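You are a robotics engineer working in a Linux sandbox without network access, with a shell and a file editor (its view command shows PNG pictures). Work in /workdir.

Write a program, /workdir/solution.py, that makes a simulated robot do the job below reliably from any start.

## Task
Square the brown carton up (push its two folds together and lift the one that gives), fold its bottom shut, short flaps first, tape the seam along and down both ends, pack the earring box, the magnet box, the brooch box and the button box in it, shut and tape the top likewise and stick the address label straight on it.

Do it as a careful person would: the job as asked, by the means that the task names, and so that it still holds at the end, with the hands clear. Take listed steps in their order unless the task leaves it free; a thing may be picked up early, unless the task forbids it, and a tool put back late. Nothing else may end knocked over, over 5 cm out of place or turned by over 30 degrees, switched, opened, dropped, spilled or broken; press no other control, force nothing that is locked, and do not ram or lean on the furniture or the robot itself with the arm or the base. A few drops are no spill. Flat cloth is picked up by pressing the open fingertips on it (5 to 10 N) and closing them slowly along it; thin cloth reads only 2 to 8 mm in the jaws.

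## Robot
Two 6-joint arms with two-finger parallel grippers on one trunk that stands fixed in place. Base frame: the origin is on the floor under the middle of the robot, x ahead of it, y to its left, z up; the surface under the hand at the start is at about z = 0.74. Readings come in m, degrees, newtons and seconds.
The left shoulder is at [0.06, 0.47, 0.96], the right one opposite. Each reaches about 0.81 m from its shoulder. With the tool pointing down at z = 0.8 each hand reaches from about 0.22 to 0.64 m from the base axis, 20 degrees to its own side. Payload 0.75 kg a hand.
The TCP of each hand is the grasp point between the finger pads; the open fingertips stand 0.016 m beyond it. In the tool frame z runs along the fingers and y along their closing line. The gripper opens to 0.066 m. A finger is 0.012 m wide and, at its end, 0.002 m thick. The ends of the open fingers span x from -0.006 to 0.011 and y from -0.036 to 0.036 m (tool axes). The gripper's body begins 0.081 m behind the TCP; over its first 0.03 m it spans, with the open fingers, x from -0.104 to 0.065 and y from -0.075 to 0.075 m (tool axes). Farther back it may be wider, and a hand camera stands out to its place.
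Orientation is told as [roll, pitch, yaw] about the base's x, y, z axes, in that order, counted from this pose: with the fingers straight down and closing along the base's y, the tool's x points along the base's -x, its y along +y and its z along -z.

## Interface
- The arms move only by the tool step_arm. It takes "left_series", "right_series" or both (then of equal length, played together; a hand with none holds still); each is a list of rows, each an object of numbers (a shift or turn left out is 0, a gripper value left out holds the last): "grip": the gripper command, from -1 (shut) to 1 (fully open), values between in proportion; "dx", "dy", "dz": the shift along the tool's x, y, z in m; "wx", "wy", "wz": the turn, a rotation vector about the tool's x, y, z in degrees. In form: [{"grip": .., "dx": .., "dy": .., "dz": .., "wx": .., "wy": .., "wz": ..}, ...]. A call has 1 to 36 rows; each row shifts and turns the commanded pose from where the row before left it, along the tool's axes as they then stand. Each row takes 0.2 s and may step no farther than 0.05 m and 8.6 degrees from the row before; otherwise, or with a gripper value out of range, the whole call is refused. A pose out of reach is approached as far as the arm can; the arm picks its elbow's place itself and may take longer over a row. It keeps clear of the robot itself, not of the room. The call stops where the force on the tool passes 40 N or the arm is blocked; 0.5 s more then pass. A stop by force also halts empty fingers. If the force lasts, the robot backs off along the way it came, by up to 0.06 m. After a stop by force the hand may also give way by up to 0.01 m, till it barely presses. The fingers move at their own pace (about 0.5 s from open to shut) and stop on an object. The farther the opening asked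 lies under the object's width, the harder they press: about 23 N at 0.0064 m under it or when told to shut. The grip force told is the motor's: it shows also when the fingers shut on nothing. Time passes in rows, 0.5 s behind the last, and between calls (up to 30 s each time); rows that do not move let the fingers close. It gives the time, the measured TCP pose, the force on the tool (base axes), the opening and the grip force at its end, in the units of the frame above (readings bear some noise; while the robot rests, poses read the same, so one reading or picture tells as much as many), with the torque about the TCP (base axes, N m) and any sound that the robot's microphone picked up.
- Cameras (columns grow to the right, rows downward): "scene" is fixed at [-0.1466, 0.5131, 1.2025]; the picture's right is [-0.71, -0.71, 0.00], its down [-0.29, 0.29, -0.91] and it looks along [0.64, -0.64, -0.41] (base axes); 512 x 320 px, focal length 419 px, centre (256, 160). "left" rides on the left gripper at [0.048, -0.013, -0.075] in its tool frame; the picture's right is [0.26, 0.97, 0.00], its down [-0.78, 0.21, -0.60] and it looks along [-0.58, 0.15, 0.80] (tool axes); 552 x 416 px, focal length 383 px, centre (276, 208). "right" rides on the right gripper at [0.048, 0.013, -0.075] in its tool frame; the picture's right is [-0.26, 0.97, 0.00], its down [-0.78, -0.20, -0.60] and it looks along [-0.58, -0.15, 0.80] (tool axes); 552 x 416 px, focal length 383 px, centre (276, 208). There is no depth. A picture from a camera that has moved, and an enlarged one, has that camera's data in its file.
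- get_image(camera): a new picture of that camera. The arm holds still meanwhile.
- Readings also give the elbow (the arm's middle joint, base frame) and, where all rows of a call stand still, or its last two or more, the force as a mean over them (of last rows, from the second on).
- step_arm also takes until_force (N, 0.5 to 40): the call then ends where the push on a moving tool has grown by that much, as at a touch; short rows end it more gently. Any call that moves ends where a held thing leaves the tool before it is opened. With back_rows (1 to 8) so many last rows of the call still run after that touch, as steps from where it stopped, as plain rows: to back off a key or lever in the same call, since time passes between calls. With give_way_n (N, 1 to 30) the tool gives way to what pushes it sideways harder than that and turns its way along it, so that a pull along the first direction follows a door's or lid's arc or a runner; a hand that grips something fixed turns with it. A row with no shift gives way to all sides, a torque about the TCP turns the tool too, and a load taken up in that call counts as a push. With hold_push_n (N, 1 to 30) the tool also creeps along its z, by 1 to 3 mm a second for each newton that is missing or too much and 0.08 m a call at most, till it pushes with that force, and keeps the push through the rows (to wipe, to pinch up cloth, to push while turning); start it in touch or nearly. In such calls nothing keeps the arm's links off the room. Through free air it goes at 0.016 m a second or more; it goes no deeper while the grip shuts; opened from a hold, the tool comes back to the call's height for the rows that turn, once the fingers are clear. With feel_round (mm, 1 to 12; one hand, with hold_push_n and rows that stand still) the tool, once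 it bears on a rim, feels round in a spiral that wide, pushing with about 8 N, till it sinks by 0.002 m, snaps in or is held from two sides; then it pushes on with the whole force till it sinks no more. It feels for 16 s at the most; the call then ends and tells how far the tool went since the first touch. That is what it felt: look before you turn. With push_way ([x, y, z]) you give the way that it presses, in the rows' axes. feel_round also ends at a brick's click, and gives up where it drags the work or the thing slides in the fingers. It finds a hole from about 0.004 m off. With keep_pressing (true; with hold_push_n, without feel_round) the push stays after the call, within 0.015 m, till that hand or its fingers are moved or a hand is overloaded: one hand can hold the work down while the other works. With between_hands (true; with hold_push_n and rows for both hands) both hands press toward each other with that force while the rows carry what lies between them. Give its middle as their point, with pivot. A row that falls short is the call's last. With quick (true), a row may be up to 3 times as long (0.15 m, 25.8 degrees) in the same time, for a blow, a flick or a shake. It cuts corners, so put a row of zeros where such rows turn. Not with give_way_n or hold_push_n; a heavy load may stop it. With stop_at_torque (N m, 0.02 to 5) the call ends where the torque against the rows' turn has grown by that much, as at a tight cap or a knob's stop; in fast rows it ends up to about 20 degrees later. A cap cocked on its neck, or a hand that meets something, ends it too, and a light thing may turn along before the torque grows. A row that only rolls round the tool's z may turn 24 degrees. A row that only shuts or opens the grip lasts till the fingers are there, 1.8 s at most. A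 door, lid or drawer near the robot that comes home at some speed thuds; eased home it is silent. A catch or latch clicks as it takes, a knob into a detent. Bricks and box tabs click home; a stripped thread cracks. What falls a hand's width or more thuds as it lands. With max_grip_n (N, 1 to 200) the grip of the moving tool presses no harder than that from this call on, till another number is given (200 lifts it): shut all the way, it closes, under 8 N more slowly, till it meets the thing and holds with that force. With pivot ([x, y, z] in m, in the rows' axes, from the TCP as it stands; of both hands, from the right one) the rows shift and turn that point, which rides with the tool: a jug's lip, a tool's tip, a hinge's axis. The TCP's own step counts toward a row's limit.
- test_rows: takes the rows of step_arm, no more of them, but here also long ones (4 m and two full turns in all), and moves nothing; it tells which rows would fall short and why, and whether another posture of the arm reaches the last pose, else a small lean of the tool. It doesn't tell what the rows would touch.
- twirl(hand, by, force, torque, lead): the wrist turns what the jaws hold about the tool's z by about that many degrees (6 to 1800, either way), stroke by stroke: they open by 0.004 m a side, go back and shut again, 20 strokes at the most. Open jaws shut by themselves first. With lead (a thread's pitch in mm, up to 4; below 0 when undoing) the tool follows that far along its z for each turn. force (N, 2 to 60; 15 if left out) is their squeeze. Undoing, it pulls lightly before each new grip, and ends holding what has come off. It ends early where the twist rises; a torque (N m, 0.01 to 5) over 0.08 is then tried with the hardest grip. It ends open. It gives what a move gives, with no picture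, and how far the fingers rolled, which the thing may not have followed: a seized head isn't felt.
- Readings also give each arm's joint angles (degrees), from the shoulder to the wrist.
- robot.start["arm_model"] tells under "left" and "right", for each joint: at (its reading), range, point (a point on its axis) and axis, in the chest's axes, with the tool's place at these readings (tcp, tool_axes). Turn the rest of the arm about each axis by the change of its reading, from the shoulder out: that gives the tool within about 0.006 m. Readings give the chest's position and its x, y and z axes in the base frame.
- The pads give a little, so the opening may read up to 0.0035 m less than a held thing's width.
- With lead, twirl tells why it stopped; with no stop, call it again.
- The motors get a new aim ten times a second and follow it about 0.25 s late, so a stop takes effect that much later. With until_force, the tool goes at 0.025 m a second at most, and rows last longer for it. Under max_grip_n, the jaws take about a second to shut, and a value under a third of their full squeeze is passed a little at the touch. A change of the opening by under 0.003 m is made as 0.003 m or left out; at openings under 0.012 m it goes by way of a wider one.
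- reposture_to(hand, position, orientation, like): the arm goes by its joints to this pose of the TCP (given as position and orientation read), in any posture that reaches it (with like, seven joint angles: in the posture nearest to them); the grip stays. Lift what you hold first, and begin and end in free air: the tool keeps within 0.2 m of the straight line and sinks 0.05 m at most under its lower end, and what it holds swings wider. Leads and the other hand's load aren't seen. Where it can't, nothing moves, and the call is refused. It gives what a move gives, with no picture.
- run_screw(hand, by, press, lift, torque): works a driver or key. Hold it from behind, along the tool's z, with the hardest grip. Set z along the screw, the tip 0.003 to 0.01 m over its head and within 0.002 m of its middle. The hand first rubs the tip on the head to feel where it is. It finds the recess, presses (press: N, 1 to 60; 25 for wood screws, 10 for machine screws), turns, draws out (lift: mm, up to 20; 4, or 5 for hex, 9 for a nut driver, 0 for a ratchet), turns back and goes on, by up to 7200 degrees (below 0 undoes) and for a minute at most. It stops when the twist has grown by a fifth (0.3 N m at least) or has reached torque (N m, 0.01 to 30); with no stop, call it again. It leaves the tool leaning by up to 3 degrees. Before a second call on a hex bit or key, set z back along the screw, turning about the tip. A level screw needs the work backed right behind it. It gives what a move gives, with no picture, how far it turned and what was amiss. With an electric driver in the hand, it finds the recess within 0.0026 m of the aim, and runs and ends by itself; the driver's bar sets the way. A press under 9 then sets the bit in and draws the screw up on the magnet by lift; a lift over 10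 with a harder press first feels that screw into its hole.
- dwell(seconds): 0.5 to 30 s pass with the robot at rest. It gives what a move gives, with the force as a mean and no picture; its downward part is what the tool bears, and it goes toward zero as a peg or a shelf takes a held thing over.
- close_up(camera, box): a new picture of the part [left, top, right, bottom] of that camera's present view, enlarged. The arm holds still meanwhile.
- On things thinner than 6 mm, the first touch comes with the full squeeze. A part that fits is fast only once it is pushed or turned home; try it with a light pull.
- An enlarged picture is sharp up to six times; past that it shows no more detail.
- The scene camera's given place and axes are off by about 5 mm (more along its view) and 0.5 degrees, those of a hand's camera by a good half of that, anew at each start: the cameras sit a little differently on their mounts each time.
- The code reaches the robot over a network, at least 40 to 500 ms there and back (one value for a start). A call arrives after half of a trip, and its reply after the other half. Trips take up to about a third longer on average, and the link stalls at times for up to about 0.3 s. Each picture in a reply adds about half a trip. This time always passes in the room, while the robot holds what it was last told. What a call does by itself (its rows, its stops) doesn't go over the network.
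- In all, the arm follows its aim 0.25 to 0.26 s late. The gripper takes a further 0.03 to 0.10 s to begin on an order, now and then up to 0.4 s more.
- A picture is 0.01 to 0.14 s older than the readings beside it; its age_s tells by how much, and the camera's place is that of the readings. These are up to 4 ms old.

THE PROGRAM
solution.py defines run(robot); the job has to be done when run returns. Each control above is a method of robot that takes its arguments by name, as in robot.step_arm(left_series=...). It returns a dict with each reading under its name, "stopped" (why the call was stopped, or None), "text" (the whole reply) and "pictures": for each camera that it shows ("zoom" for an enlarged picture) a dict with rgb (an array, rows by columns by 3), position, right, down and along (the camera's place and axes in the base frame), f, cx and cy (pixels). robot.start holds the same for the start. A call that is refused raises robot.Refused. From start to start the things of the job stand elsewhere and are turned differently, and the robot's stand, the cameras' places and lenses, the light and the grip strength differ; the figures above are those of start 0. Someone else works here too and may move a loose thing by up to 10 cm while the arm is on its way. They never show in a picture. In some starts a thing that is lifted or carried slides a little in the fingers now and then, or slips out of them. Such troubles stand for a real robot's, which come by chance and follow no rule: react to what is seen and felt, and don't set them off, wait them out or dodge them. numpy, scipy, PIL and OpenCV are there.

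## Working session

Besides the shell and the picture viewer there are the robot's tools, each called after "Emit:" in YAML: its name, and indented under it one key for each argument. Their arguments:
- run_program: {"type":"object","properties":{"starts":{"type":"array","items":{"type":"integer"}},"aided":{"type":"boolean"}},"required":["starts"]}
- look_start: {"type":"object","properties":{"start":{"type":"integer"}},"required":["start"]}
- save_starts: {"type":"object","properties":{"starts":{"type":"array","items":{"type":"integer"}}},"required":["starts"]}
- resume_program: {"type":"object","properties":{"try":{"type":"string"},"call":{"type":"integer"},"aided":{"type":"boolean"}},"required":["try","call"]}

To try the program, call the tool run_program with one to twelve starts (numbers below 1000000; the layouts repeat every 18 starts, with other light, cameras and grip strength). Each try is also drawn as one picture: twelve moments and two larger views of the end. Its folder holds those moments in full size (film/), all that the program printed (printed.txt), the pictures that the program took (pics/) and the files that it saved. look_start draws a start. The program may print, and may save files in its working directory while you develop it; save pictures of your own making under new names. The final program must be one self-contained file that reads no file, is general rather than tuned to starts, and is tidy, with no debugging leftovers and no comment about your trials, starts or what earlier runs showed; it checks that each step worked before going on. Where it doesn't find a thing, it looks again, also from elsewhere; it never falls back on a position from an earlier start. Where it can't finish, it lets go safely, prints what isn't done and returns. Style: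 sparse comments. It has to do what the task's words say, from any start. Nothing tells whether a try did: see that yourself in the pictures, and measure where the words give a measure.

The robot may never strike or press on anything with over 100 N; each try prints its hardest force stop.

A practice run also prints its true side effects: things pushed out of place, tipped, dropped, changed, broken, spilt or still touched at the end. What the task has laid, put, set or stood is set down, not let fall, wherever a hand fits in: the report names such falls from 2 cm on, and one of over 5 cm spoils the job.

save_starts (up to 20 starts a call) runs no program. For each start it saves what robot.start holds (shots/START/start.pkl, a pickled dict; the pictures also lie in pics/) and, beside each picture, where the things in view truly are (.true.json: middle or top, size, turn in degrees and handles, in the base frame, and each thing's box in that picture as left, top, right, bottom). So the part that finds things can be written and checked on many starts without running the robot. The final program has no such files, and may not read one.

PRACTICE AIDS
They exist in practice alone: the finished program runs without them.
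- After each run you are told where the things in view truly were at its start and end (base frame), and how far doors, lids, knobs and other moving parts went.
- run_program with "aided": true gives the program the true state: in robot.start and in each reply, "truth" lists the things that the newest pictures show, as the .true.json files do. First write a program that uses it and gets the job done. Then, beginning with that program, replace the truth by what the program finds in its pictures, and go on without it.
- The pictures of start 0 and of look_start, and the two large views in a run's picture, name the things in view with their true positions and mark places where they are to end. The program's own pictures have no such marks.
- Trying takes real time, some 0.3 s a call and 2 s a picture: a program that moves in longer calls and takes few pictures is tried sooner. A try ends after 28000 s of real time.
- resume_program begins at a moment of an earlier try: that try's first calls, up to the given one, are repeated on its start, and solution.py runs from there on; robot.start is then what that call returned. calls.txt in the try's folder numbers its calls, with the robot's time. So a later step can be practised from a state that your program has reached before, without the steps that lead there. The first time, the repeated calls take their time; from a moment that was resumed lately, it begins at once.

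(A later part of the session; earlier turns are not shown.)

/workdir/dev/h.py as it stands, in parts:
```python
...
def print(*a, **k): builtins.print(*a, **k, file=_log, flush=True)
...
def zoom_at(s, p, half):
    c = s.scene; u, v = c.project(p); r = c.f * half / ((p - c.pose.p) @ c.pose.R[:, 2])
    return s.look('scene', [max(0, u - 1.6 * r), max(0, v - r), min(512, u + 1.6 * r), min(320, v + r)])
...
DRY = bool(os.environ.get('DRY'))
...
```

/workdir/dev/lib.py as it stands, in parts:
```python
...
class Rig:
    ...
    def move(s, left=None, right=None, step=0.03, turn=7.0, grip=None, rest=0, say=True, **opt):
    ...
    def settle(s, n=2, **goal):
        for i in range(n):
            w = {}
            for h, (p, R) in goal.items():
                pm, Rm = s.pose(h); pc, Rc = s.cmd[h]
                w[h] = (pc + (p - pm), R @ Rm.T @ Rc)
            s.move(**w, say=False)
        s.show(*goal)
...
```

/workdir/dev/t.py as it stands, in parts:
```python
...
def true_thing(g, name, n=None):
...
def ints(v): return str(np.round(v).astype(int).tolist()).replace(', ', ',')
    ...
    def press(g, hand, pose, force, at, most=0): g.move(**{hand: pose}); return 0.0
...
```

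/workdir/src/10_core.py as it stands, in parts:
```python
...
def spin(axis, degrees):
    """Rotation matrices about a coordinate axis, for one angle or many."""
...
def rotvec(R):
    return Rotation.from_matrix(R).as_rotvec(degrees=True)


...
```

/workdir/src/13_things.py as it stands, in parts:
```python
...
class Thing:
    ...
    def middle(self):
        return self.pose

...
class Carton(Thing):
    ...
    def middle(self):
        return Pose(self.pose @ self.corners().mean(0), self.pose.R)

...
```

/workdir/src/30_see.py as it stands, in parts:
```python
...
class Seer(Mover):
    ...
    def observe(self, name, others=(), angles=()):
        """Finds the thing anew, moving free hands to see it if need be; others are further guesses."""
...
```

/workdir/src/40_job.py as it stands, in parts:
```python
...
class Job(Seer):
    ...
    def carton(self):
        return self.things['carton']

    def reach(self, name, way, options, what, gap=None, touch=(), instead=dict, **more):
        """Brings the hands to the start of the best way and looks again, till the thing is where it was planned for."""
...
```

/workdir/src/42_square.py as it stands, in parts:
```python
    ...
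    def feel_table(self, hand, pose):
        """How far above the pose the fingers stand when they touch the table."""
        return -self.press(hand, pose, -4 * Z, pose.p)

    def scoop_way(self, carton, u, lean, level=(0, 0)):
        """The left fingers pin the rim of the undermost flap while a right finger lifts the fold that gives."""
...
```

```bash
cd /workdir; cat tmp/l1.py; cat dev/sq; cat dev/go; cat dev/h.py | head -120
```

```text
import sys; sys.path.insert(0,'/workdir/dev')
from t import *
run=sys.argv[1]
for s in sys.argv[2:]:
    g=begin(None,f'see_{s}'); L=np.loadtxt(f'runs/{run}_start{s}/lag.txt'); log=open(f'runs/{run}_start{s}/log.txt').read().split('\n')
    for i,l in enumerate(log):
        m_=re.match(r'#(\d+) lift a fold: \[(.*), (.*?)\]',l)
        if not m_: continue
        n=int(m_[1]); lean=float(m_[3]); nxt=[x for x in log[i+1:] if 'carton [' in x]
        u=re.search(r'#(\d+)-(\d+) carton \[(.*?)\] yaw (-?\d+).*?\[(-?\d+)',nxt[0]); o=re.search(r'#(\d+)-(\d+) carton \[(.*?)\] yaw (-?\d+).*?\[(-?\d+)',nxt[1])
        c=np.array(eval(u[3]))/1000; c2=np.array(eval(o[3]))/1000; G=flat(c[0],c[1],float(u[4]))@Pose((-0.075,0,0))
        out={1:[],-1:[]}
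        for r in L[(L[:,0]>int(u[2]))&(L[:,0]<int(o[1]))]:
            a=g.left if r[1]>0 else g.right; T=a.forward(r[8:14]+a.offset)
            p=G.inv@(T@(vec(0.003+0.008*np.sign(lean),-0.002,0.016) if r[1]>0 else TIP-0.034*Y))*1000
            if p[2]<20: out[r[1]].append(f'{p[1]:.0f}/{p[2]:.1f}' if r[1]>0 else f'{p[2]:.1f}')
        print(s,n,f'lean{lean:.0f}','OK ' if int(o[5])>8 else 'bad',ints((G.R.T@(c2-c))[:2]*1000),'L',' '.join(out[1]),'| R',' '.join(out[-1]))
#!/bin/bash
# sq RUN starts... : compact log of the squaring step
r=$1; shift
for s in "$@"; do echo -n "#$s: "; awk '/^== stand/{f=1} /^== shut/{f=0} f' runs/${r}_start$s/log.txt | grep -E "^#|obs .* carton|TROUBLE|STOP|MOVED" | sed -E 's/^#[0-9]+ slide the carton.*l:.*/T/; s/^#[0-9]+ slide the carton.*/S/; s/^#([0-9]+) lift a fold: \[([^]]*)\].*/LIFT@\1(\2)/; s/^#([0-9]+) push the folds.*/PUSH@\1/; s/^#([0-9]+) move the carton.*/CARRY@\1/; s/.*obs .* carton \[(-?[0-9]+),(-?[0-9]+),[0-9]+\] yaw (-?[0-9]+) roll -?[0-9]+ \[(-?[0-9]+).*/\1,\2,\3,s\4;/; s/^TROUBLE.*/!!/; s/.*STOP.*/STOP/' | tr '\n' ' ' | sed 's/, /,/g' | cut -c1-${W:-1100}; echo; done
#!/bin/bash
# go CK 'python statements'  -> writes solution.py
cat > /workdir/solution.py <<EOF
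import sys; sys.path.insert(0, '/workdir/dev')
from t import *
def run(robot):
    g = begin(robot, '$1'.replace('@', tag_of()))
    try:
$(echo "$2" | sed 's/^/        /')
    except Trouble as e:
        print('TROUBLE', e); mark(g, 'trouble_' + tag_of())
EOF
import os; os.environ['OMP_NUM_THREADS'] = os.environ['OPENBLAS_NUM_THREADS'] = '1'
import re, sys, os, pickle, json, time, builtins, subprocess
sys.dont_write_bytecode = True
import glob, types
m = types.ModuleType('m'); sys.modules['m'] = m
_src = ''.join(open(f).read() for f in sorted(glob.glob('/workdir/src/*.py')))
import linecache; linecache.cache['m.py'] = (len(_src), None, _src.splitlines(True), 'm.py')
exec(compile(_src, 'm.py', 'exec'), m.__dict__)
from m import *
cv2.setNumThreads(1); np.set_printoptions(precision=4, suppress=True, linewidth=200)
INRUN = '/runs/' in os.getcwd()
_log = open('log.txt', 'w') if INRUN else None
def print(*a, **k): builtins.print(*a, **k, file=_log, flush=True)
m.print = print
_call = Rig.call
def call(s, name, **k):
    r = _call(s, name, **k); s.n = getattr(s, 'n', 0) + 1; note(s, r)
    if INRUN and name == 'step_arm' and not r.get('stopped'):
        with open('lag.txt', 'a') as f:
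            for h, a in s.arms.items():
                if h + '_series' in k: f.write(' '.join(map(str, np.round(np.r_[s.n, a.side, a.inverse(a.command, a.read_q), a.read_q, a.force, r[h + '_torque'], a.drift, a.weight], 3))) + '\n')
    if r.get('stopped'): print('   STOP', s.n, r['stopped'][:150])
    extra = [l for l in r['text'].split('\n') if not l.startswith(('clock', 'left_', 'right_', 'left joints', 'right joints', 'chest', 'stops so far', 'taken', 'stopped')) and 'times; it has' not in l]
    if extra: print('   TEXT', s.n, extra)
    return r
Rig.call = call
_look = Rig.look
def look(s, name, box=None):
    v = _look(s, name, box); v.truth = {k: t for k, t in s.truth.items() if t['n'] == s.n}; v.n = s.n
    if INRUN:
        os.makedirs('v', exist_ok=True); w = copy.copy(v); w.free = w.free.astype(np.float16); pickle.dump(w, open(f'v/{s.n:03d}_{name}.pkl', 'wb'))
    return v
Rig.look = look
def note(s, r):
    if not hasattr(s, 'truth'): s.truth = {}
    for t in r.get('truth') or []: s.truth[t['name'].replace('brown carton ', '')] = dict(t, n=getattr(s, 'n', 0))
def show(s, *hs):
    for h in hs or HANDS:
        a = s.arms[h]; T = a.now
        print(f"#{s.n} {h[0]} {np.round(T.p, 3)} err {np.round((T.p - a.goal.p) * 1000, 1)} {np.round(rotvec(T.R @ a.goal.R.T), 1)} F {np.round(a.force)} gap {a.gap} q {np.round(a.read_q).astype(int)}")
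def state(s, tag=''):
    T = s.truth; c = T.get('brown carton')
    out = f"   {tag}#{s.n} carton {c['centre']} yaw {c['yaw']} tilt {c['tilt']}{'' if c['n'] == s.n else ' OLD'} " if c else f'   {tag}'
    for n, t in sorted(T.items(), key=lambda kv: kv[0].split()[1:] + kv[0].split()[:1]):
        if 'now' in t and t['n'] == s.n: out += ''.join(w[0] for w in n.split()[:2]) + f"={t['now']:.0f} "
    print(out)
def zoom_at(s, p, half):
    c = s.scene; u, v = c.project(p); r = c.f * half / ((p - c.pose.p) @ c.pose.R[:, 2])
    return s.look('scene', [max(0, u - 1.6 * r), max(0, v - r), min(512, u + 1.6 * r), min(320, v + r)])
class Stub: pass
Top = getattr(m, 'Job', None) or getattr(m, 'Seer', None) or Mover
def mark(s, name, **extra):
    rb = s.robot; s.robot = Stub(); s.robot.start = getattr(s, 'start0', None)
    s.extra = dict(getattr(s, 'extra', {}), **extra)
    pickle.dump(s, open(f'/workdir/ck/{name}.pkl', 'wb')); s.robot = rb
    print('MARK', name, 'call', s.n, os.path.basename(os.getcwd()))
def begin(robot, name=None):
    if name:
        s = pickle.load(open(name if '/' in name else f'/workdir/ck/{name}.pkl', 'rb')); s.robot = robot; s.__class__ = Top
        if robot is None: s.robot = Stub()
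        s.robot.start = s.start0
        if robot is None: s.robot.Refused = KeyError
        s.__dict__ = dict(steadied=False, unrolling=False, stacks={1: 0.0, -1: 0.0}) | s.__dict__
        for a in s.arms.values(): a.__dict__ = dict(Arm(a.name, s.start0['arm_model'][a.name]).__dict__, **a.__dict__)
        for a in s.arms.values():
            a.camera = Camera(s.start0['pictures'][a.name]); a.lens = Pose(s.start0[a.name + '_position'], rpy(*s.start0[a.name + '_orientation'])).inv @ a.camera.pose
        for t in getattr(s, 'things', {}).values():
            if isinstance(t, Carton) and not hasattr(t, 'taped'): t.taped = frozenset()
        s.things = {**getattr(s, 'things', {}), **fixtures(s)}
        for t in s.things.values(): t.outlines = {}
        for k in BOXES:
            if k in s.things and not isinstance(s.things[k], Box): s.things[k] = Box(k, s.things[k].pose)
        if 'gun' in s.things: s.things['gun'].parts = GUN
        for a in s.arms.values():
            if a.load and a.load[0] == 'gun': a.load[1].parts = GUN; a.load[1].outlines = {}
    else:
        s = Top(robot); s.n = 0; s.start0 = robot.start; s.extra = {}; note(s, robot.start)
    return s
def fresh():
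    st = pickle.load(open('/workdir/shots/0/start.pkl', 'rb')); rb = Stub(); rb.start = st
    s = Top(rb); s.start0 = st; s.n = 0; s.extra = {}; s.truth = {}
    return s
def last(k=1): return subprocess.getoutput(f'/workdir/dev/L {k}')
def views(run=None):
    run = run or last()
    if '/' not in run: run = '/workdir/runs/' + run
    V = {int(os.path.basename(f).split('_')[0]): pickle.load(open(f, 'rb')) for f in sorted(glob.glob(run + '/v/*.pkl'))}
    for v in V.values():
        v.free = v.free.astype(np.float32) if hasattr(v, 'free') else np.where(v.clear, 9, 0).astype(np.float32)
    return dict(sorted(V.items()))
def sheet(ims, cols=3, scale=1.0, out='/workdir/tmp/m.png', labels=None):
    from PIL import Image, ImageDraw
    L = []
    for i, a in enumerate(ims):
        lab = labels[i] if labels else ''
        if hasattr(a, 'rgb'): lab = lab or f'{getattr(a, "n", "")} {getattr(a, "name", "")}'; a = a.rgb
        im = Image.fromarray(a).convert('RGB'); im = im.resize((int(im.width * scale), int(im.height * scale)), Image.LANCZOS)
        ImageDraw.Draw(im).text((3, 3), lab, fill=(255, 255, 0)); L.append(im)
    w = max(i.width for i in L); rows = [L[i:i + cols] for i in range(0, len(L), cols)]; hs = [max(i.height for i in r) for r in rows]
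    W = Image.new('RGB', (w * min(cols, len(L)), sum(hs)))
    for j, r in enumerate(rows):
        for i, im in enumerate(r): W.paste(im, (i * w, sum(hs[:j])))
    W.save(out)
def up(v, k):
    w = Stub(); w.rgb = cv2.resize(cv2.convertScaleAbs(v.rgb, alpha=1.25), None, fx=k, fy=k, interpolation=cv2.INTER_CUBIC); w.v = v; w.k = k; w.n = getattr(v, 'n', ''); w.name = getattr(v, 'name', '')
    return w
def line(w, P, col=(255, 0, 0), closed=False):
    P = np.asarray(P)
    if (((P - w.v.pose.p) @ w.v.pose.R[:, 2]) < 0.005).any(): return
    uv = (w.v.project(P) + 0.5) * w.k - 0.5
    cv2.polylines(w.rgb, [np.round(np.clip(uv, -9000, 9000) * 16).astype(np.int32)], closed, col, 1, cv2.LINE_AA, 4)
def cuboid(w, T, lo, hi, col=(255, 0, 0)):
    for z in (lo[2], hi[2]): line(w, T @ np.array([[lo[0], lo[1], z], [hi[0], lo[1], z], [hi[0], hi[1], z], [lo[0], hi[1], z]]), col, True)
    for x in (lo[0], hi[0]):
        for y in (lo[1], hi[1]): line(w, T @ np.array([[x, y, lo[2]], [x, y, hi[2]]]), col)
def tpose(t): return Pose(t['centre'], turn(Z * t['yaw']))
def cam_mount(g, hand):
    a0 = Pose(g.start0[hand + '_position'], rpy(*g.start0[hand + '_orientation']))
    return a0.inv @ Camera(g.start0['pictures'][hand]).pose @ g.arms[hand].mount
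def shot(g, hand, p, half):
```

```bash
cd /workdir; python3 tmp/l1.py 081 18 22 24 25 26 27 28 29 31 35 21 2>&1 | cut -c1-170; dev/sq 081 18 22 25 27 | cut -c1-900
```

```text
18 181 lean20 bad [-22,3] L -132/-1.8 -132/11.8 -131/6.5 -131/8.4 -131/7.1 -131/6.6 -119/2.3 -119/1.2 -119/1.1 | R 0.9 11.5 4.3 2.6 2.1 3.1 2.5
18 206 lean20 bad [-25,5] L -132/-1.7 -130/16.7 -129/13.8 -130/6.1 -132/5.5 -132/6.4 -119/5.8 -119/1.3 -119/1.2 | R 0.9 9.4 2.6 2.4 2.4 3.1 3.3
18 232 lean20 bad [-24,3] L -132/-1.5 -130/14.2 -128/12.6 -131/5.1 -132/2.5 -131/4.4 -118/4.3 -119/1.5 -119/1.4 | R 1.1 8.1 1.6 3.4 3.1 3.4
22 241 lean0 OK  [-4,4] L -133/-1.1 -132/11.6 -132/7.5 -131/5.6 -131/5.9 -131/7.0 -117/6.7 -119/1.9 | R 0.9 8.3 4.5 2.6 1.6
24 333 lean35 bad [-25,6] L -130/0.1 -130/11.1 -129/7.5 -130/7.0 -132/5.4 -133/5.2 -120/6.9 -120/2.8 | R 0.7 9.1 2.7 2.6 3.6 2.8 2.4
24 388 lean20 bad [-34,4] L -131/0.0 -132/10.9 -132/6.3 -118/5.8 -118/2.7 | R 0.5 8.9 3.5 3.4 3.0 2.9 3.6
24 426 lean20 bad [-1,2] L -132/0.3 -131/12.5 -131/11.3 -130/7.4 -131/4.7 -131/4.5 -119/3.9 -119/2.9 | R 0.2 8.7 4.2 1.7 3.1 5.3
24 449 lean20 OK  [-4,3] L -132/0.2 -131/10.5 -132/7.1 -131/5.5 -131/6.2 -131/7.0 -118/6.7 -118/2.8 | R 0.1 8.6 4.4 1.1 3.4 5.1 5.7
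25 207 lean44 bad [3,2] L -135/1.7 -134/11.8 -133/8.5 -133/6.1 -120/5.5 -119/4.8 | R 2.4 7.3 3.4 3.2 2.9
25 232 lean44 bad [0,1] L  | R 
25 238 lean44 bad [1,3] L -131/1.7 -129/11.2 -129/8.4 -133/6.4 -133/6.0 -131/5.2 -118/5.1 -118/4.3 | R 2.2 6.4 3.2 2.9
25 295 lean44 bad [2,4] L -132/2.0 -132/2.0 -133/10.3 -132/6.2 -132/7.0 -132/9.3 -118/9.0 -119/5.0 | R 2.3 8.1 3.9 3.1
26 93 lean35 bad [7,4] L -134/3.9 -134/4.0 -133/13.0 -132/11.7 -132/8.1 -133/6.9 -132/8.3 -119/8.7 -119/6.7 | R 2.3 8.5 2.6 2.6 2.7
26 118 lean35 bad [-25,4] L -132/3.7 -130/16.1 -130/11.6 -129/11.8 -131/10.3 -119/10.5 -120/6.4 | R 2.0 8.9 3.3 2.8
26 142 lean20 OK  [-3,0] L -135/4.2 -134/16.7 -133/11.3 -131/11.2 -130/11.0 -130/9.8 -117/9.4 -118/6.7 | R 2.1 8.5 3.9 3.1
27 321 lean44 bad [-19,10] L -131/-3.8 -131/-4.1 -129/8.0 -128/4.1 -129/3.6 -131/1.6 -132/1.3 -117/2.4 -117/-1.1 | R -0.9 8.2 2.4 2.9 3.0 1.4
27 362 lean44 bad [-22,7] L -131/-4.0 -129/9.3 -128/4.7 -130/4.2 -131/1.9 -131/1.6 -118/1.8 -118/-1.2 | R -0.5 8.8 2.9 3.2 4.2 2.3 1.5
27 404 lean44 bad [-23,6] L -131/-4.1 -128/10.5 -129/5.3 -132/2.8 -131/2.0 -118/1.3 -118/-1.1 | R -1.1 -1.5 4.8 -0.8 -0.0 1.8 1.8 -0.3
28 259 lean20 bad [-24,6] L -135/1.3 -133/16.0 -132/12.0 -134/3.4 -133/3.2 -132/5.3 -118/5.7 -118/4.1 | R 2.3 10.0 4.9 3.0 3.1 3.2
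28 284 lean20 bad [-27,3] L -132/1.2 -131/11.9 -130/7.8 -132/6.2 -132/7.1 -121/5.6 -120/4.0 | R 2.3 9.4 3.9 3.6 3.1 2.7
28 307 lean20 bad [-26,5] L -133/0.9 -132/13.7 -131/7.7 -131/6.2 -119/5.5 -118/3.7 | R 2.2 8.3 5.2 3.8 2.6 2.8
28 331 lean0 OK  [-3,1] L -135/1.5 -133/12.3 -132/6.6 -132/6.7 -119/5.9 -119/4.5 | R 2.1 7.7 3.2 3.4 2.3 3.0 2.8
29 269 lean44 bad [-23,6] L -130/3.4 -131/3.4 -130/15.7 -129/9.6 -131/9.9 -131/10.0 -118/12.1 -117/11.2 -122/6.2 -120/5.6 | R 4.1 5.0 11.9 7.6 5.5 6.8 5.4 5.4
29 310 lean44 bad [-23,5] L -133/3.3 -131/12.9 -131/8.9 -131/9.0 -133/9.4 -121/11.0 -120/6.1 | R 4.5 11.8 7.2 6.7 4.9 5.2 4.9
29 367 lean0 OK  [-3,1] L -135/4.6 -132/11.8 -132/8.6 -131/9.7 -130/10.2 -118/8.8 -118/7.7 | R 4.6 11.7 7.5 5.2 6.1 5.6 5.0
31 147 lean20 bad [-25,4] L -135/0.8 -134/14.1 -133/10.2 -132/7.1 -132/5.8 -119/6.1 -119/3.8 | R 1.2 9.7 4.7 3.0 1.9 2.6 1.7
31 185 lean20 bad [-32,7] L -134/0.7 -133/14.1 -133/8.0 -131/6.4 -131/4.9 -118/6.6 -117/3.4 | R 1.2 10.3 4.2 2.3 3.0 3.2
31 241 lean20 bad [-21,3] L -134/0.9 -132/12.5 -133/8.6 -131/5.7 -131/3.6 -117/4.5 -117/3.7 | R 1.0 10.0 4.2 2.5 2.9 3.2 2.6
31 266 lean20 OK  [-4,1] L -132/0.4 -130/12.0 -130/7.6 -130/5.3 -131/7.7 -131/5.7 -118/7.8 -118/3.5 | R 1.2 11.3 5.8 2.1 2.5 1.6
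35 292 lean44 bad [-21,6] L -134/-1.3 -131/11.7 -131/6.8 -133/5.9 -132/5.8 -118/6.0 -118/1.5 -118/1.5 | R 0.4 8.9 4.6 3.1 1.2
35 317 lean44 bad [-26,9] L -133/-1.3 -131/9.6 -131/4.8 -131/5.1 -132/6.4 -130/6.3 -118/4.9 -118/1.5 -118/1.4 | R 0.3 8.0 2.8 2.8
35 401 lean44 bad [16,8] L -134/-1.5 -131/13.0 -132/6.4 -130/6.7 -116/5.9 -116/0.9 -116/0.8 | R -0.4 8.8 4.2 3.0 0.6
35 423 lean44 bad [-24,6] L -136/-1.6 -131/14.2 -132/7.7 -133/7.1 -132/6.5 -133/5.2 -120/5.0 -120/1.1 -120/1.0 | R -0.6 7.3 3.8 2.5
35 460 lean44 bad [-24,8] L -136/-1.7 -132/13.5 -133/7.3 -131/7.3 -134/5.9 -132/6.7 -119/5.9 -121/1.3 -121/1.2 | R -0.8 6.0 2.1 2.5 2.7 3.2
35 500 lean0 OK  [-3,0] L -137/-0.7 -134/12.5 -133/7.7 -131/5.8 -130/5.9 -132/5.0 -120/4.1 -120/2.2 | R -0.7 7.4 3.2 3.5 2.8 2.1 1.6
21 165 lean20 OK  [-3,4] L -131/2.4 -131/2.3 -131/12.1 -128/12.8 -131/6.7 -133/5.8 -132/8.0 -118/8.6 -119/5.3 | R 2.9 3.3 11.7 5.7 5.3 4.8
#18: S 460,-184,-87,s2; LIFT@181(-0.01,20) 462,-161,-91,s2; LIFT@206(-0.01,20) 467,-135,-92,s2; LIFT@232(-0.01,20) 471,-110,-93,s2; S 464,-124,-97,s2; T 477,-122,-93,s2; S 465,-124,-97,s2; T 477,-123,-93,s2; S 465,-121,-98,s2; T 479,-120,-93,s2; S 467,-124,-98,s2; T 480,-125,-94,s2; S 466,-123,-99,s2; T 483,-123,-94,s2; S 466,-123,-100,s2; T 484,-123,-93,s2; !! 484,-122,-93,s3; S 465,-125,-100,s3; T 483,-125,-93,s2; S 467,-123,-99,s2; T 486,-122,-93,s2; S 467,-122,-100,s2; T 486,-121,-93,s2; S 464,-123,-99,s2; T 480,-125,-93,s2; S 468,-122,-100,s2; T 487,-124,-94,s2; S 468,-124,-102,s1; T 492,-128,-93,s2; !! 492,-126,-93,s3; S 469,-124,-101,s3; S 457,-125,-107,s2; T 457,-124,-107,s2; !! 457,-124,-107,s3; T 461,-125,-106,s4; !! 461,-124,-106,s4; 

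#22: S 424,-232,-126,s2; S 417,-165,-137,s2; S 425,-93,-142,s1; T 446,-110,-120,s2; T 452,-114,-117,s2; S 437,-117,-122,s2; T 442,-116,-111,s2; T 441,-114,-113,s2; S 410,-205,-113,s2; LIFT@241(-0.01,0) 415,-203,-115,s12; !! 415,-203,-115,s12; !! 415,-203,-115,s12; !! 415,-203,-115,s12; !! 415,-203,-115,s12; 

#25: T 393,-211,-104,s2; LIFT@207(-0.04,44) STOP !! 395,-215,-104,s2; LIFT@232(-0.04,44) !! 395,-214,-105,s3; LIFT@238(-0.04,44) STOP !! 399,-216,-107,s3; T 397,-213,-109,s3; S 389,-220,-110,s3; LIFT@295(-0.01,44) STOP !! !! 392,-223,-111,s2; 

#27: S 393,-276,-65,s2; T 345,-288,-86,s1; T 336,-287,-89,s1; S 375,-248,-81,s1; T 361,-251,-87,s1; T 351,-253,-90,s2; T 341,-251,-96,s2; S 382,-172,-89,s2; T 374,-168,-99,s1; T 371,-166,-104,s1; T 371,-164,-107,s1; T 370,-162,-107,s1; !! 370,-160,-107,s2; S 379,-158,-106,s2; LIFT@321(-0.04,44) 394,-143,-106,s2; S 387,-180,-104,s2; LIFT@362(-0.04,44) 399,-160,-105,s2; T 395,-157,-108,s3; LIFT@404(-0.01,44) 409,-137,-108,s2; S 409,-139,-108,s2; !! 408,-138,-109,s3; !! 408,-138,-109,s3; !! 408,-138,-109,s3; 
```

```bash
cd /workdir; cat dev/t.py | cut -c1-260; sed -n 150,221p src/13_things.py
```

```text
"""truth helpers"""
from h import *
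WALLS = ['brown carton', 'right wall', 'back wall', 'left wall']; SIDES = ['front', 'right', 'back', 'left']
def true_carton(T, guess, n=None):
    T = {k: t for k, t in T.items() if n is None or t['n'] >= n}
    c = guess.at(guess.pose); pts = []
    for k in range(4):
        if WALLS[k] in T:
            pts.append((3 * k, T[WALLS[k]]['centre']))
            if k: c.angles[0] = 180 - T[WALLS[k]]['now'] if k == 2 else T[WALLS[k]]['now']
        for e, end in enumerate(('bottom', 'top')):
            t = T.get(f'{SIDES[k]} {end} flap')
            if t: pts.append((3 * k + 1 + e, t['centre'])); c.angles[1 + k + 4 * e] = t['now']
    if len(pts) < 3: return None
    L = c.at(Pose(0 * Z)).blocks(); A = np.array([L[i].pose.p for i, _ in pts]); B = np.array([p for _, p in pts])
    def res(x): return np.r_[((Pose(x[:3], turn(x[3:]) @ guess.pose.R) @ A) - B).ravel(), x[3:] * 1e-6]
    r = least_squares(res, np.r_[guess.pose.p, 0, 0, 0], x_scale=[0.01] * 3 + [3] * 3); x = r.x
    c.pose = Pose(x[:3], turn(x[3:]) @ guess.pose.R); c.miss = np.abs(r.fun).max()
    return c
def true_thing(g, name, n=None):
    T = g.truth
    if name == 'carton': return true_carton(T, g.things.get('carton') or Carton(Pose((0.4, -0.1, 0.8), spin(2, -90) @ spin(0, 90))), n)
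    t = T.get({'gun': 'red tape gun', 'feeder': 'address label', 'leaflet': 'carton leaflet'}.get(name, name))
    if not t or (n is not None and t['n'] < n): return None
    P = tpose(t)
    if name in BOXES: return Box(name, P @ Pose(-Z * BOXES[name][2] / 2, spin(2, 90 * (name[:2] == 'br'))))
    if name == 'gun': return Thing(P, GUN)
    if name == 'feeder': return Thing(flat(*(P @ vec(0, 0.026, 0))[:2], t['yaw']), FEEDER)
    if name == 'leaflet': return leaflet(flat(*(P @ vec(0, -0.099, 0))[:2], t['yaw'] + 90))
def world(g, flat_carton=True):
    g.things = fixtures(g)
    for name in [*BOXES, 'gun', 'feeder', 'leaflet'] + ['carton'] * flat_carton:
        t = true_thing(g, name)
        if t: g.things[name] = t
        elif name == 'leaflet': g.things[name] = leaflet(flat(0.618 + 0.05 * (g.truth['address label']['centre'][0] > 0.61), -0.2, 0))
        else: print('no truth for', name)
    foot = g.things['leaflet'].pose
    if not hasattr(g, 'gun_home'): g.gun_home = g.things['gun'].pose
    g.edge = 0.255 + 0.05 * (g.truth['address label']['centre'][0] > 0.61)
    g.depth = float(np.clip((foot @ vec(0, -0.13 - foot.p[1], 0))[0] - 0.19, 0.385, 0.44))
def describe(c):
    if isinstance(c, Carton): return f'{ints(c.middle.p * 1000)} yaw {c.yaw:.0f} roll {heading(c.pose.R[2, [2, 1]]):.0f} {ints(c.angles)}'
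    return f'{ints(c.pose.p * 1000)} yaw {c.yaw:.0f}'
def find_gauge(g):
    A = []
    for name in ['carton', *BOXES]:
        T = true_thing(g, name)
        if T is None or name not in g.things: continue
        for loc in ([(0, 0, 0.013)] if name in BOXES else [(-0.1, -0.075, 0.1), (0.25, -0.075, 0.1), (-0.1, -0.075, -0.1), (0.25, -0.075, -0.1)]):
            A.append((T.pose @ vec(*loc), g.things[name].pose @ vec(*loc)))
    if len(A) < 5: return
    A = np.array(A); R = Rotation.align_vectors(A[:, 1] - A[:, 1].mean(0), A[:, 0] - A[:, 0].mean(0))[0].as_matrix()
    g.gauge = Pose(A[:, 1].mean(0) - R @ A[:, 0].mean(0), R)
def ints(v): return str(np.round(v).astype(int).tolist()).replace(', ', ',')
def versus(g, name, n):
    if not hasattr(g, 'gauge') or not g.truth: return ''
    try: T = true_thing(g, name, n)
    except Exception as e: return repr(e)
    if T is None: return 'no truth'
    mine = g.known(name); T = T.at(g.gauge @ T.pose)
    if g.holder(name):
        t = g.truth['red tape gun' if name == 'gun' else name]
        return 'err ' + ints((mine.pose @ (Z * (BOXES[name][2] / 2 if name in BOXES else 0)) - g.gauge @ vec(*t['centre'])) * 1000)
    s = 'err ' + ints((mine.middle.p - T.middle.p) * 1000) + f' {wrap(mine.yaw - T.yaw, 90):.1f}'
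    if name == 'carton': s += ' ' + ints(mine.angles - T.angles) * bool(np.abs(mine.angles - T.angles).max() > 5)
    elif name in BOXES and g.truth[name]['tilt'] > 2: s += f" TILT {g.truth[name]['tilt']}"
    return s
_fit = Fit.__init__; _best = Seer.best_fit; LAST = {}
def fit_(f, *a, **k): _fit(f, *a, **k); LAST['fit'] = f
Fit.__init__ = fit_
def best_(g, *a, **k): LAST['fit'] = f = _best(g, *a, **k); return f
Seer.best_fit = best_
def logged(f):
    def w(g, name, *a, **k):
        if DRY: return True
        n = g.n + 1; old = g.known(name); t0 = time.process_time()
        try: r = f(g, name, *a, **k)
        finally:
            F = LAST['fit']; new = g.known(name); d = np.abs(new.corner_points() - old.corner_points()).max() * 1000
            print(f"   {f.__name__[:3]} #{n}-{g.n} {name} {describe(new)} d{d:.0f} a{F.agreement:.2f}/{len(F.hits)} s{F.doubt[:3].max() * 1000:.1f}", versus(g, name, n), f'{time.process_time() - t0:.0f}s')
        if r is False: print('   MOVED?')
        return r
    return w
Seer.observe = logged(Seer.observe); Seer.unmoved = logged(Seer.unmoved)
def tag_of(): return os.path.basename(os.getcwd()).split('start')[-1] if INRUN else 'dry'
if DRY:
    _grip = Rig.grip
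    def grip(g, hand, gap, **k):
        _grip(g, hand, gap, **k); a = g.arms[hand]
        if gap == 0:
            for name, t in g.things.items():
                if name in BOXES and norm(t.pose.p - a.now.p) < 0.04: gap = t.size[1]
                if name == 'gun' and norm(t.pose.p - a.now.p) < 0.08: gap = 0.0218
        a.gap = gap; return gap
    Rig.grip = grip
    def press(g, hand, pose, force, at, most=0): g.move(**{hand: pose}); return 0.0
    Job.press = press
    Seer.glance = lambda *a, **k: []
    Job.is_taped = lambda g: g.carton.roll in g.carton.taped

NAMES = 'see clear stand shut seal turn fill shut2 seal2 label'.split()
_stock = Seer.take_stock
def stock(g, v): _stock(g, v); find_gauge(g)
Seer.take_stock = stock
_steps = Job.steps
def marked(g):
    def wrap_(name, f):
        def step(): print('==', name, g.n, g.reading['clock'], time.strftime('%H:%M')); f(); mark(g, f'{name}_{tag_of()}')
        step.__name__ = name
        return step
    return [(n, wrap_(k, f)) for k, (n, f) in zip(NAMES, _steps(g))][NAMES.index(getattr(g, 'first', 'see')):]
class Late(BaseException): pass
def whole(g, first='see', hours=3.0):
    g.first = first; Job.steps = marked; t0 = time.time(); call = Rig.call
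    def timed(s, *a, **k):
        if time.time() - t0 > hours * 3600: raise Late
        return call(s, *a, **k)
    Rig.call = timed
    try: print('UNDONE', g.work(), g.n, g.reading['clock'], time.strftime('%H:%M'), 'cpu', round(time.process_time()))
    except Late: print('LATE', g.n, g.reading['clock'], 'cpu', round(time.process_time()))
    finally: Rig.call = call
def succeeds(g, action, *a, **k):
    try: action(*a, **k); return True
    except Exception as e:
        print('TROUBLE', g.n, action.__name__, repr(e)); import traceback
        print('      at', ' > '.join(f.name for f in traceback.extract_tb(e.__traceback__) if f.filename == 'm.py'))
        if not isinstance(e, Trouble): print(traceback.format_exc()[-900:])
        g.troubles = getattr(g, 'troubles', 0) + 1
        if g.troubles < 4 and not DRY: mark(g, f'trouble{g.troubles}_{tag_of()}')
        return False
Job.succeeds = succeeds
def told(f):
    def w(g, *a, **k): r = f(g, *a, **k); print(f'   {f.__name__}{short(a)} -> {r} #{g.n}'); return r
    return w
if DRY: Seer.review = lambda g: None; Seer.contains = lambda g, n: g.carton.lid.apart(g.things[n].pose)[0] < 0.12; Seer.check_grip = lambda g, n: None
else:
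    Seer.contains = told(Seer.contains); Seer.follow = told(Seer.follow); Seer.check_grip = logged(Seer.check_grip)
def steps(g, first, last=None):
    S = list(zip(NAMES, [f for _, f in g.steps()])); names = NAMES
    for name, f in S[names.index(first):names.index(last or names[-1]) + 1]:
        print('==', name, g.n); f(); mark(g, f'{name}_{tag_of()}')
def spy(g, *names):
    for name in names:
        def wrap_(f, name=name):
            def w(s, *a, **k):
                r = f(s, *a, **k)
                if not DRY:
                    n = s.n + 1; zoom_at(s, s.carton.lid.p, 0.15); c = true_thing(s, 'carton', n); t = s.truth.get('red tape gun'); e = ''
                    if s.holder('gun') and t['n'] >= n: e = 'gun true-model ' + ints(s.carton.lid.R.T @ (s.gauge @ vec(*t['centre']) - s.known('gun').pose.p) * 1000) + ' roller ' + ints(s.carton.lid.inv @ (s.known('gun').pose @ ROLLER) * 1000)
                    print(f'   {name} -> {r} #{s.n}', c and describe(c.at(s.gauge @ c.pose)), 'F', ints(s.left.force), ints(s.right.force), 'gap', s.right.gap, e)
                return r
            return w
        setattr(Job, name, wrap_(getattr(Job, name)))
def gun_state(g, tag=''):
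    if DRY: return
    n = g.n + 1; g.look('right'); t = g.truth['red tape gun']; T = g.right.now; M = T @ GUN_GRIP.inv
    c, h = M.inv @ vec(*t['centre']), M.inv @ vec(*t['handles'][0]); d = c - h
    print(f"   gun {tag} #{g.n} {'OLD' if t['n'] < n else ''} centre in model {np.round(c * 1000)} droop {np.degrees(np.arctan2(-d[2], d[0])):.1f} inplane {np.degrees(np.arctan2(d[1], d[0])) - 10.2:.1f} gap {g.right.gap} t {g.reading['clock']}")
def landmarks(g, run):
    V = list(views(run).values())[:23]
    for v in V: v.pose = g.scene.pose if v.name == 'scene' else g.arms[v.name].true_camera(v.told, v.read_q)
    F = [features(v) for v in V]; P, S = link_features(V, F, 0.005); D = []; W = []
    for i, p, u, w in S:
        f = F[int(i)]; k = np.abs(f[0] - (u, w)).sum(1).argmin()
        if norm(V[int(i)].project(P[int(p)]) - (u, w)) < 1.5: D.append(f[1][k]); W.append(P[int(p)])
    return np.array(W), np.array(D)
def locate(v, L):
    px, d = features(v); W, D = L
    cost = 2 - 2 * d @ D.T; cost[np.linalg.norm(px[:, None] - v.project(W)[None], axis=2) > 60] = 9
    k = cost.argmin(1); ok = cost.min(1) < 0.25; A, B = W[k[ok]], px[ok]; p0 = v.pose
    K = np.array([[v.f, 0, v.centre[0]], [0, v.f, v.centre[1]], [0, 0, 1]])
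    if ok.sum() < 8: return None
    good, r, t, inl = cv2.solvePnPRansac(A, B, K, None, reprojectionError=1.5, iterationsCount=3000)
    if not good: return None
    inl = inl[:, 0]; r, t = cv2.solvePnPRefineLM(A[inl], B[inl], K, None, r, t)
    return Pose(t[:, 0], cv2.Rodrigues(r)[0]).inv, len(inl)
_versus = versus
def versus(g, name, n):
    if name != 'label': return _versus(g, name, n)
    t = g.truth.get('address label'); mine = g.known(name); P = mine.corner_points()
    return f"err {ints(((P.min(0) + P.max(0)) / 2 - g.gauge @ vec(*t['centre'])) * 1000)} yaw {wrap(mine.yaw - t['yaw'] - heading(g.gauge.R[:, 0]), 90):.1f} droop {mine.angles[0]:.0f} true {t['tilt']} {t['foot_top_z']}" if t and t['n'] >= n and hasattr(g, 'gau
                blocks.append(Block(wall @ Pose(end * high * Z, spin(0, -end * angle)),
                                    (self.BOARD - half, -self.BOARD, 0), (half - self.BOARD, 0, end * self.FLAP), 'brown'))
        return blocks


BOXES = {'earring box': (0.052, 0.052, 0.026), 'magnet box': (0.075, 0.05, 0.03),
         'brooch box': (0.062, 0.05, 0.024), 'button box': (0.08, 0.045, 0.028)}
GUN = [((-0.153, -0.028, -0.015), (-0.023, -0.0085, 0.015), 'red'), ((0.085, -0.062, -0.029), (0.153, -0.015, 0.029)),
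       ((-0.037, -0.037, -0.029), (0.08, 0.022, -0.026))
       ] + [((-0.0164, -0.0015, -0.025), (0.0896, 0.0195, 0.025), 'orange', yaw) for yaw in np.arange(0, 180, 22.5)]
ROLLER, ROLLER_RADIUS = vec(0.14, -0.049, 0), 0.0125
GUN_GRIP = Pose((-0.0525, -0.019, -0.0065), spin(1, -53) @ spin(2, 180) @ DOWN)
FEEDER = [((-0.059, -0.05, 0), (0.059, 0.058, 0.074), 'slate'), ((-0.038, -0.0835, 0.075), (0.038, 0.0315, 0.076), 'paper')]


class Box(Thing):
    """The frame lies in the face it stands on, x along that face's longer side."""

    def __init__(self, name, pose, size=None):
        self.name, self.size = name, vec(*size or BOXES[name])
        super().__init__(pose, [(self.size * (-0.5, -0.5, 0), self.size * (0.5, 0.5, 1), name)])

    def tumbles(self):
        a, b, c = BOXES[self.name]
        return [Box(self.name, self.pose, size) for size in ((a, b, c), (a, c, b), (b, c, a))]


class Label(Thing):
    """The frame lies in the middle of the edge that is pinched, x along the label, which droops by its one angle."""
    LONG, WIDE = 0.114, 0.076

    def __init__(self, pose, droop=0.0):
        super().__init__(pose, None)
        self.angles = vec(droop)

    def joints(self):
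        frames = [self.pose]
        for share in (0.68, 0.26, 0.06, 0):
            frames.append(frames[-1] @ Pose(X * self.LONG / 4, spin(1, share * self.angles[0])))
        return frames

    def blocks(self):
        return [Block(frame, (0, -self.WIDE / 2, 0), (self.LONG / 4, self.WIDE / 2, 0.0003), 'white') for frame in self.joints()[:4]]

    def tumbles(self):
        return []

    @property
    def play(self):
        return vec(7 if self.angles[0] > 3 else 0.1)

    @property
    def middle(self):
        return self.joints()[2]

    @property
    def face(self):
        return self.middle.R[:, 2]


def leaflet(foot):
    return Thing(foot @ Pose(0 * Z, spin(1, 30)), [((0, -0.21, 0), (0.004, 0.21, 0.308))])


def fixtures(rig):
    origin = Pose(0 * Z)
    robot = [((-0.4, -0.7, 0), (0.186, 0.7, 0.84)), ((-0.6, -0.3, 0), (-0.05, 0.3, 1.8))]
    robot += [(arm.shoulder - (0.2, half, 0.2), arm.shoulder + (ahead, half, top))
              for arm in rig.arms.values() for ahead, half, top in ((0.06, 0.07, 0.04), (0.115, 0.115, -0.045))]
    beyond = [((0.8, -1, 0), (1.0, 1, 1.6)), ((0.24, 0.38, 0), (1.0, 1, 0.815)), ((0.58, 0.48, 0), (1.0, 1, 1.05))]
    return {'table': Thing(origin, [((0.19, -1, 0), (1.0, 1, TABLE))]), 'robot': Thing(origin, robot),
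            'beyond': Thing(origin, beyond)}
```

```bash
cd /workdir; cat > dev/e1.py <<'EOF'
from t import *
def st(g, G, tag):
    if DRY: return
    n = g.n + 1; zoom_at(g, g.carton.middle.p, 0.22); c = true_thing(g, 'carton', n)
    if c is None: print('  ', tag, 'no truth'); return
    c = c.at(g.gauge @ c.pose); P = G.inv @ c.pose; rv = rotvec(P.R @ spin(0, -90))
    L, R = G.inv @ g.left.now @ TIP, G.inv @ g.right.now @ (TIP - 0.034 * Y)
    print('  ', tag, 'wall', ints((P @ vec(0, -0.075, 0)) * 1000), 'rot', np.round(rv, 1), 'shear', round(c.shear, 1), 'flap', ints(c.angles[[1, 5]]), 'L', ints(L * 1000), 'R', ints(R * 1000))
def lift(g, level, u, lean, force, top=25, side=0.116):
    print('== lift', u, lean, force, top)
    way = lambda *choices: g.scoop_way(g.carton, *choices, level)
    choices = g.reach('carton', way, [(0, u, lean)], 'lift a fold', {'left': 0, 'right': 0.066}, ['table'])
    G = g.carton.ground
    for k, hand in enumerate(HANDS):
        level[k] += g.feel_table(hand, way(*choices)[hand][1])
    pin, scoop = way(*choices).values()
    g.move(left=pin[2] + 0.006 * Z, right=scoop[2] + 0.006 * Z)
    g.move(left=pin[2], right=scoop[2], rest=1)
    g.settle(*HANDS, within=0.001)
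    g.move(left=pin[3], step=0.005, rest=1)
    g.press('left', pin[3] - 0.003 * Z, -force * Z, pin[3] @ TIP)
    st(g, G, 'pin')
    g.move(right=scoop[3], step=0.005, rest=1)
    st(g, G, 'wedge')
    for k in range(1, top // 5 + 1):
        g.move(right=scoop[3 + k], step=0.012, rest=1)
        if k in (1, 2, 3, 5, 7, 9): st(g, G, f'a{5 * k}')
    g.move(right=scoop[2 + top // 5:5:-1] + scoop[-1:], step=0.012, rest=1)
    g.move(left=[pin[2] + 0.008 * Z, pin[0]], rest=1)
    st(g, G, 'end')
    g.observe('carton')
EOF
dev/go clear_26 "from e1 import *
level = [0.0, 0.0]
for v in ((-0.01, 35, 9), (-0.01, 35, 20), (0.02, 35, 14), (-0.06, 0, 12)):
    try: lift(g, level, *v)
    except Trouble as e: print('TROUBLE', e)"; cat dev/dry 2>/dev/null | head -20; grep -n "MARK clear" runs/081_start26/log.txt
```

```text
#!/bin/bash
cd /workdir/tmp; DRY=${1:-1} python3 -B -c "
import runpy; runpy.run_path('/workdir/solution.py')['run'](None); print('dry ok')" 2>&1 | tail -${2:-25} | cut -c1-220
19:MARK clear_26 call 92 081_start26
```

Emit:
resume_program:
  try: "081_start26"
  call: 92
  aided: true

```text
start 26: the program crashed; ended at 179 s after 0 calls; force stops 0; side effects: none; picture: runs/082_start26/film.png
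truly, at the start (base frame, m): brown carton middle [0.451, -0.196, 0.742], turned -100.0 degrees; earring box middle [0.292, 0.025, 0.753], turned 2.0 degrees; brown carton inside top [0.41, -0.188, 0.818], turned -100.0 degrees; magnet box middle [0.402, 0.117, 0.755], turned 74.0 degrees; brooch box middle [0.369, 0.248, 0.752], turned -7.0 degrees; button box middle [0.452, 0.225, 0.754], turned -76.0 degrees; address label middle [0.57, 0.094, 0.815], turned -90.0 degrees; label feeder middle [0.596, 0.094, 0.777], turned -90.0 degrees; brown carton left bottom flap middle [0.375, -0.152, 0.748], turned to 0.0 degrees (shut 90.0, open 0.0); brown carton front bottom flap middle [0.366, -0.181, 0.742], turned to 0.0 degrees (shut 90.0, open 0.0); brown carton back bottom flap middle [0.341, -0.329, 0.751], turned to 0.0 degrees (shut 90.0, open 0.0); toadstool cap middle [0.51, 0.375, 0.749], turned 90.0 degrees; brown carton left wall middle [0.456, -0.166, 0.748], turned to 2.0 degrees (shut 90.0, open 0.0); brown carton back wall middle [0.426, -0.343, 0.751], turned to 178.0 degrees (shut 90.0, open 0.0); brown carton right bottom flap middle [0.339, -0.359, 0.744], turned to -0.0 degrees (shut 90.0, open 0.0); brown carton left top flap middle [0.537, -0.18, 0.748], turned to 0.0 degrees (shut 90.0, open 0.0)
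truly, at the end (base frame, m): brown carton middle [0.451, -0.196, 0.742], turned -100.0 degrees; earring box middle [0.455, 0.327, 0.753], turned -180.0 degrees; brown carton inside top [0.41, -0.188, 0.818], turned -100.0 degrees; magnet box middle [0.363, 0.312, 0.755], turned -90.0 degrees; brooch box middle [0.269, 0.313, 0.752], turned 15.0 degrees; button box middle [0.452, 0.225, 0.754], turned -76.0 degrees; address label middle [0.57, 0.094, 0.815], turned -90.0 degrees; toadstool cap middle [0.51, 0.375, 0.749], turned 90.0 degrees; toadstool cap middle [0.51, 0.445, 0.749], turned 90.0 degrees; cat figure middle [0.559, 0.5, 0.766], turned -96.0 degrees; brown carton back bottom flap middle [0.341, -0.329, 0.751], turned to 0.0 degrees (shut 90.0, open 0.0); label feeder middle [0.596, 0.094, 0.777], turned -90.0 degrees; brown carton right bottom flap middle [0.339, -0.359, 0.744], turned to -0.0 degrees (shut 90.0, open 0.0); brown carton back wall middle [0.426, -0.343, 0.751], turned to 178.0 degrees (shut 90.0, open 0.0); brown carton front bottom flap middle [0.366, -0.181, 0.742], turned to 0.0 degrees (shut 90.0, open 0.0); brown carton back top flap middle [0.511, -0.358, 0.751], turned to 0.0 degrees (shut 90.0, open 0.0)
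truly, parts that move: brown carton left bottom flap turns from 90 (shut) to 0 (open) degrees: 0 at the start, 0 to 0 on the way, 0 at the end; brown carton front bottom flap turns from 90 (shut) to 0 (open) degrees: 0 at the start, 0 to 0 on the way, 0 at the end; brown carton back bottom flap turns from 90 (shut) to 0 (open) degrees: 0 at the start, 0 to 0 on the way, 0 at the end; brown carton left wall turns from 90 (shut) to 0 (open) degrees: 2 at the start, 2 to 2 on the way, 2 at the end; brown carton back wall turns from 90 (shut) to 0 (open) degrees: 178 at the start, 178 to 178 on the way, 178 at the end; brown carton right bottom flap turns from 90 (shut) to 0 (open) degrees: -0 at the start, -0 to -0 on the way, -0 at the end; brown carton left top flap turns from 90 (shut) to 0 (open) degrees: 0 at the start, 0 to 0 on the way, 0 at the end; brown carton front top flap turns from 90 (shut) to 0 (open) degrees: 0 at the start, 0 to 0 on the way, 0 at the end
Traceback (most recent call last):
  File "solution.py", line 6
    from e1 import *
                   ^
SyntaxError: import * only allowed at module level
```

```bash
cd /workdir; dev/go clear_26 "from e1 import lift
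level = [0.0, 0.0]
for v in ((-0.01, 35, 9), (-0.01, 35, 20), (0.02, 35, 14), (-0.06, 0, 12)):
    try: lift(g, level, *v)
    except Trouble as e: print('TROUBLE', e)"; dev/dry
```

```text
== lift -0.01 35 9 25
#92 lift a fold: [-0.01, 35] {l: (5, 21), r: (38, 33)} 0s
== lift -0.01 35 20 25
#110 lift a fold: [-0.01, 35] {l: (5, 21), r: (38, 33)} 0s
== lift 0.02 35 14 25
  WHY lift a fold (0, 0.02, 35) left m -2 [-68  69  41  -2  28  41] q5 25 (25, 'robot', 0, '0/6') | m -15 [ -68   69   41 -182  -28 -139] q5 25 (25, 'robot', 0, '0/6')
  WHY lift a fold (0, 0.02, 35) right m 38 [-20  29 125  57  52 -56] q5 50 (33, 'gun', 25, '2/22') | m 36 [ -15   16  126 -116  -66  132] q5 50 (33, 'gun', 25, '2/22')
TROUBLE no way to lift a fold
== lift -0.06 0 12 25
  WHY lift a fold (0, -0.06, 0) left m -14 [-71  81  12  22  76  26] q5 70 (7, 'robot', 0, '5/6') | m -14 [ -71   81   12 -158  -76 -154] q5 70 (7, 'robot', 0, '5/6')
  WHY lift a fold (0, -0.06, 0) right m 38 [-20  29 125  57  52 -56] q5 50 (33, 'gun', 25, '2/22') | m 36 [ -15   16  126 -116  -66  132] q5 50 (33, 'gun', 25, '2/22')
TROUBLE no way to lift a fold
dry ok
```

```bash
cd /workdir; dev/go clear_26 "from e1 import lift
level = [0.0, 0.0]
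for v in ((-0.01, 35, 9), (-0.01, 35, 20), (0.02, 35, 14), (-0.06, 10, 12), (-0.01, 44, 20)):
    try: lift(g, level, *v)
    except Trouble as e: print('TROUBLE', e)"
```

```text
(no output)
```

Emit:
resume_program:
  try: "081_start26"
  call: 92
  aided: true

```text
start 26: the program ran to its end; ended at 242 s after 44 calls; force stops 0; side effects: none; picture: runs/083_start26/film.png
truly, at the start (base frame, m): brown carton middle [0.451, -0.196, 0.742], turned -100.0 degrees; earring box middle [0.292, 0.025, 0.753], turned 2.0 degrees; brown carton inside top [0.41, -0.188, 0.818], turned -100.0 degrees; magnet box middle [0.402, 0.117, 0.755], turned 74.0 degrees; brooch box middle [0.369, 0.248, 0.752], turned -7.0 degrees; button box middle [0.452, 0.225, 0.754], turned -76.0 degrees; address label middle [0.57, 0.094, 0.815], turned -90.0 degrees; label feeder middle [0.596, 0.094, 0.777], turned -90.0 degrees; brown carton left bottom flap middle [0.375, -0.152, 0.748], turned to 0.0 degrees (shut 90.0, open 0.0); brown carton front bottom flap middle [0.366, -0.181, 0.742], turned to 0.0 degrees (shut 90.0, open 0.0); brown carton back bottom flap middle [0.341, -0.329, 0.751], turned to 0.0 degrees (shut 90.0, open 0.0); toadstool cap middle [0.51, 0.375, 0.749], turned 90.0 degrees; brown carton left wall middle [0.456, -0.166, 0.748], turned to 2.0 degrees (shut 90.0, open 0.0); brown carton back wall middle [0.426, -0.343, 0.751], turned to 178.0 degrees (shut 90.0, open 0.0); brown carton right bottom flap middle [0.339, -0.359, 0.744], turned to -0.0 degrees (shut 90.0, open 0.0); brown carton left top flap middle [0.537, -0.18, 0.748], turned to 0.0 degrees (shut 90.0, open 0.0)
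truly, at the end (base frame, m): brown carton middle [0.485, -0.157, 0.742], turned -86.0 degrees; brown carton inside top [0.443, -0.16, 0.818], turned -86.0 degrees; magnet box middle [0.363, 0.312, 0.755], turned -90.0 degrees; brooch box middle [0.269, 0.313, 0.752], turned 15.0 degrees; button box middle [0.452, 0.225, 0.754], turned -76.0 degrees; address label middle [0.57, 0.094, 0.815], turned -90.0 degrees; brown carton front bottom flap middle [0.399, -0.163, 0.742], turned to 0.7 degrees (shut 90.0, open 0.0); brown carton left bottom flap middle [0.4, -0.133, 0.749], turned to -0.5 degrees (shut 90.0, open 0.0); brown carton left wall middle [0.483, -0.127, 0.748], turned to 2.0 degrees (shut 90.0, open 0.0); brown carton back bottom flap middle [0.41, -0.313, 0.751], turned to -0.8 degrees (shut 90.0, open 0.0); brown carton right bottom flap middle [0.417, -0.342, 0.745], turned to 0.3 degrees (shut 90.0, open 0.0); brown carton back wall middle [0.496, -0.306, 0.751], turned to 178.0 degrees (shut 90.0, open 0.0); brown carton left top flap middle [0.565, -0.12, 0.749], turned to -1.2 degrees (shut 90.0, open 0.0); brown carton front top flap middle [0.571, -0.15, 0.742], turned to 1.0 degrees (shut 90.0, open 0.0); brown carton back top flap middle [0.582, -0.299, 0.751], turned to -0.9 degrees (shut 90.0, open 0.0); carton leaflet middle [0.724, -0.256, 0.873], turned -90.0 degrees
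truly, parts that move: brown carton left bottom flap turns from 90 (shut) to 0 (open) degrees: 0 at the start, -0.5 to 1.8 on the way, -0.5 at the end; brown carton front bottom flap turns from 90 (shut) to 0 (open) degrees: 0 at the start, -1.3 to 0.7 on the way, 0.7 at the end; brown carton back bottom flap turns from 90 (shut) to 0 (open) degrees: 0 at the start, -0.8 to 0 on the way, -0.8 at the end; brown carton left wall turns from 90 (shut) to 0 (open) degrees: 2 at the start, 2 to 9.8 on the way, 2 at the end; brown carton back wall turns from 90 (shut) to 0 (open) degrees: 178 at the start, 170.2 to 178 on the way, 178 at the end; brown carton right bottom flap turns from 90 (shut) to 0 (open) degrees: -0 at the start, -0 to 0.3 on the way, 0.3 at the end; brown carton left top flap turns from 90 (shut) to 0 (open) degrees: 0 at the start, -1.2 to 0 on the way, -1.2 at the end; brown carton front top flap turns from 90 (shut) to 0 (open) degrees: 0 at the start, 0 to 1 on the way, 1 at the end
```

```bash
cd /workdir; cut -c1-150 runs/$(dev/L 1)/log.txt
```

```text
cut: runs//workdir/runs/083_start26/log.txt: No such file or directory
```

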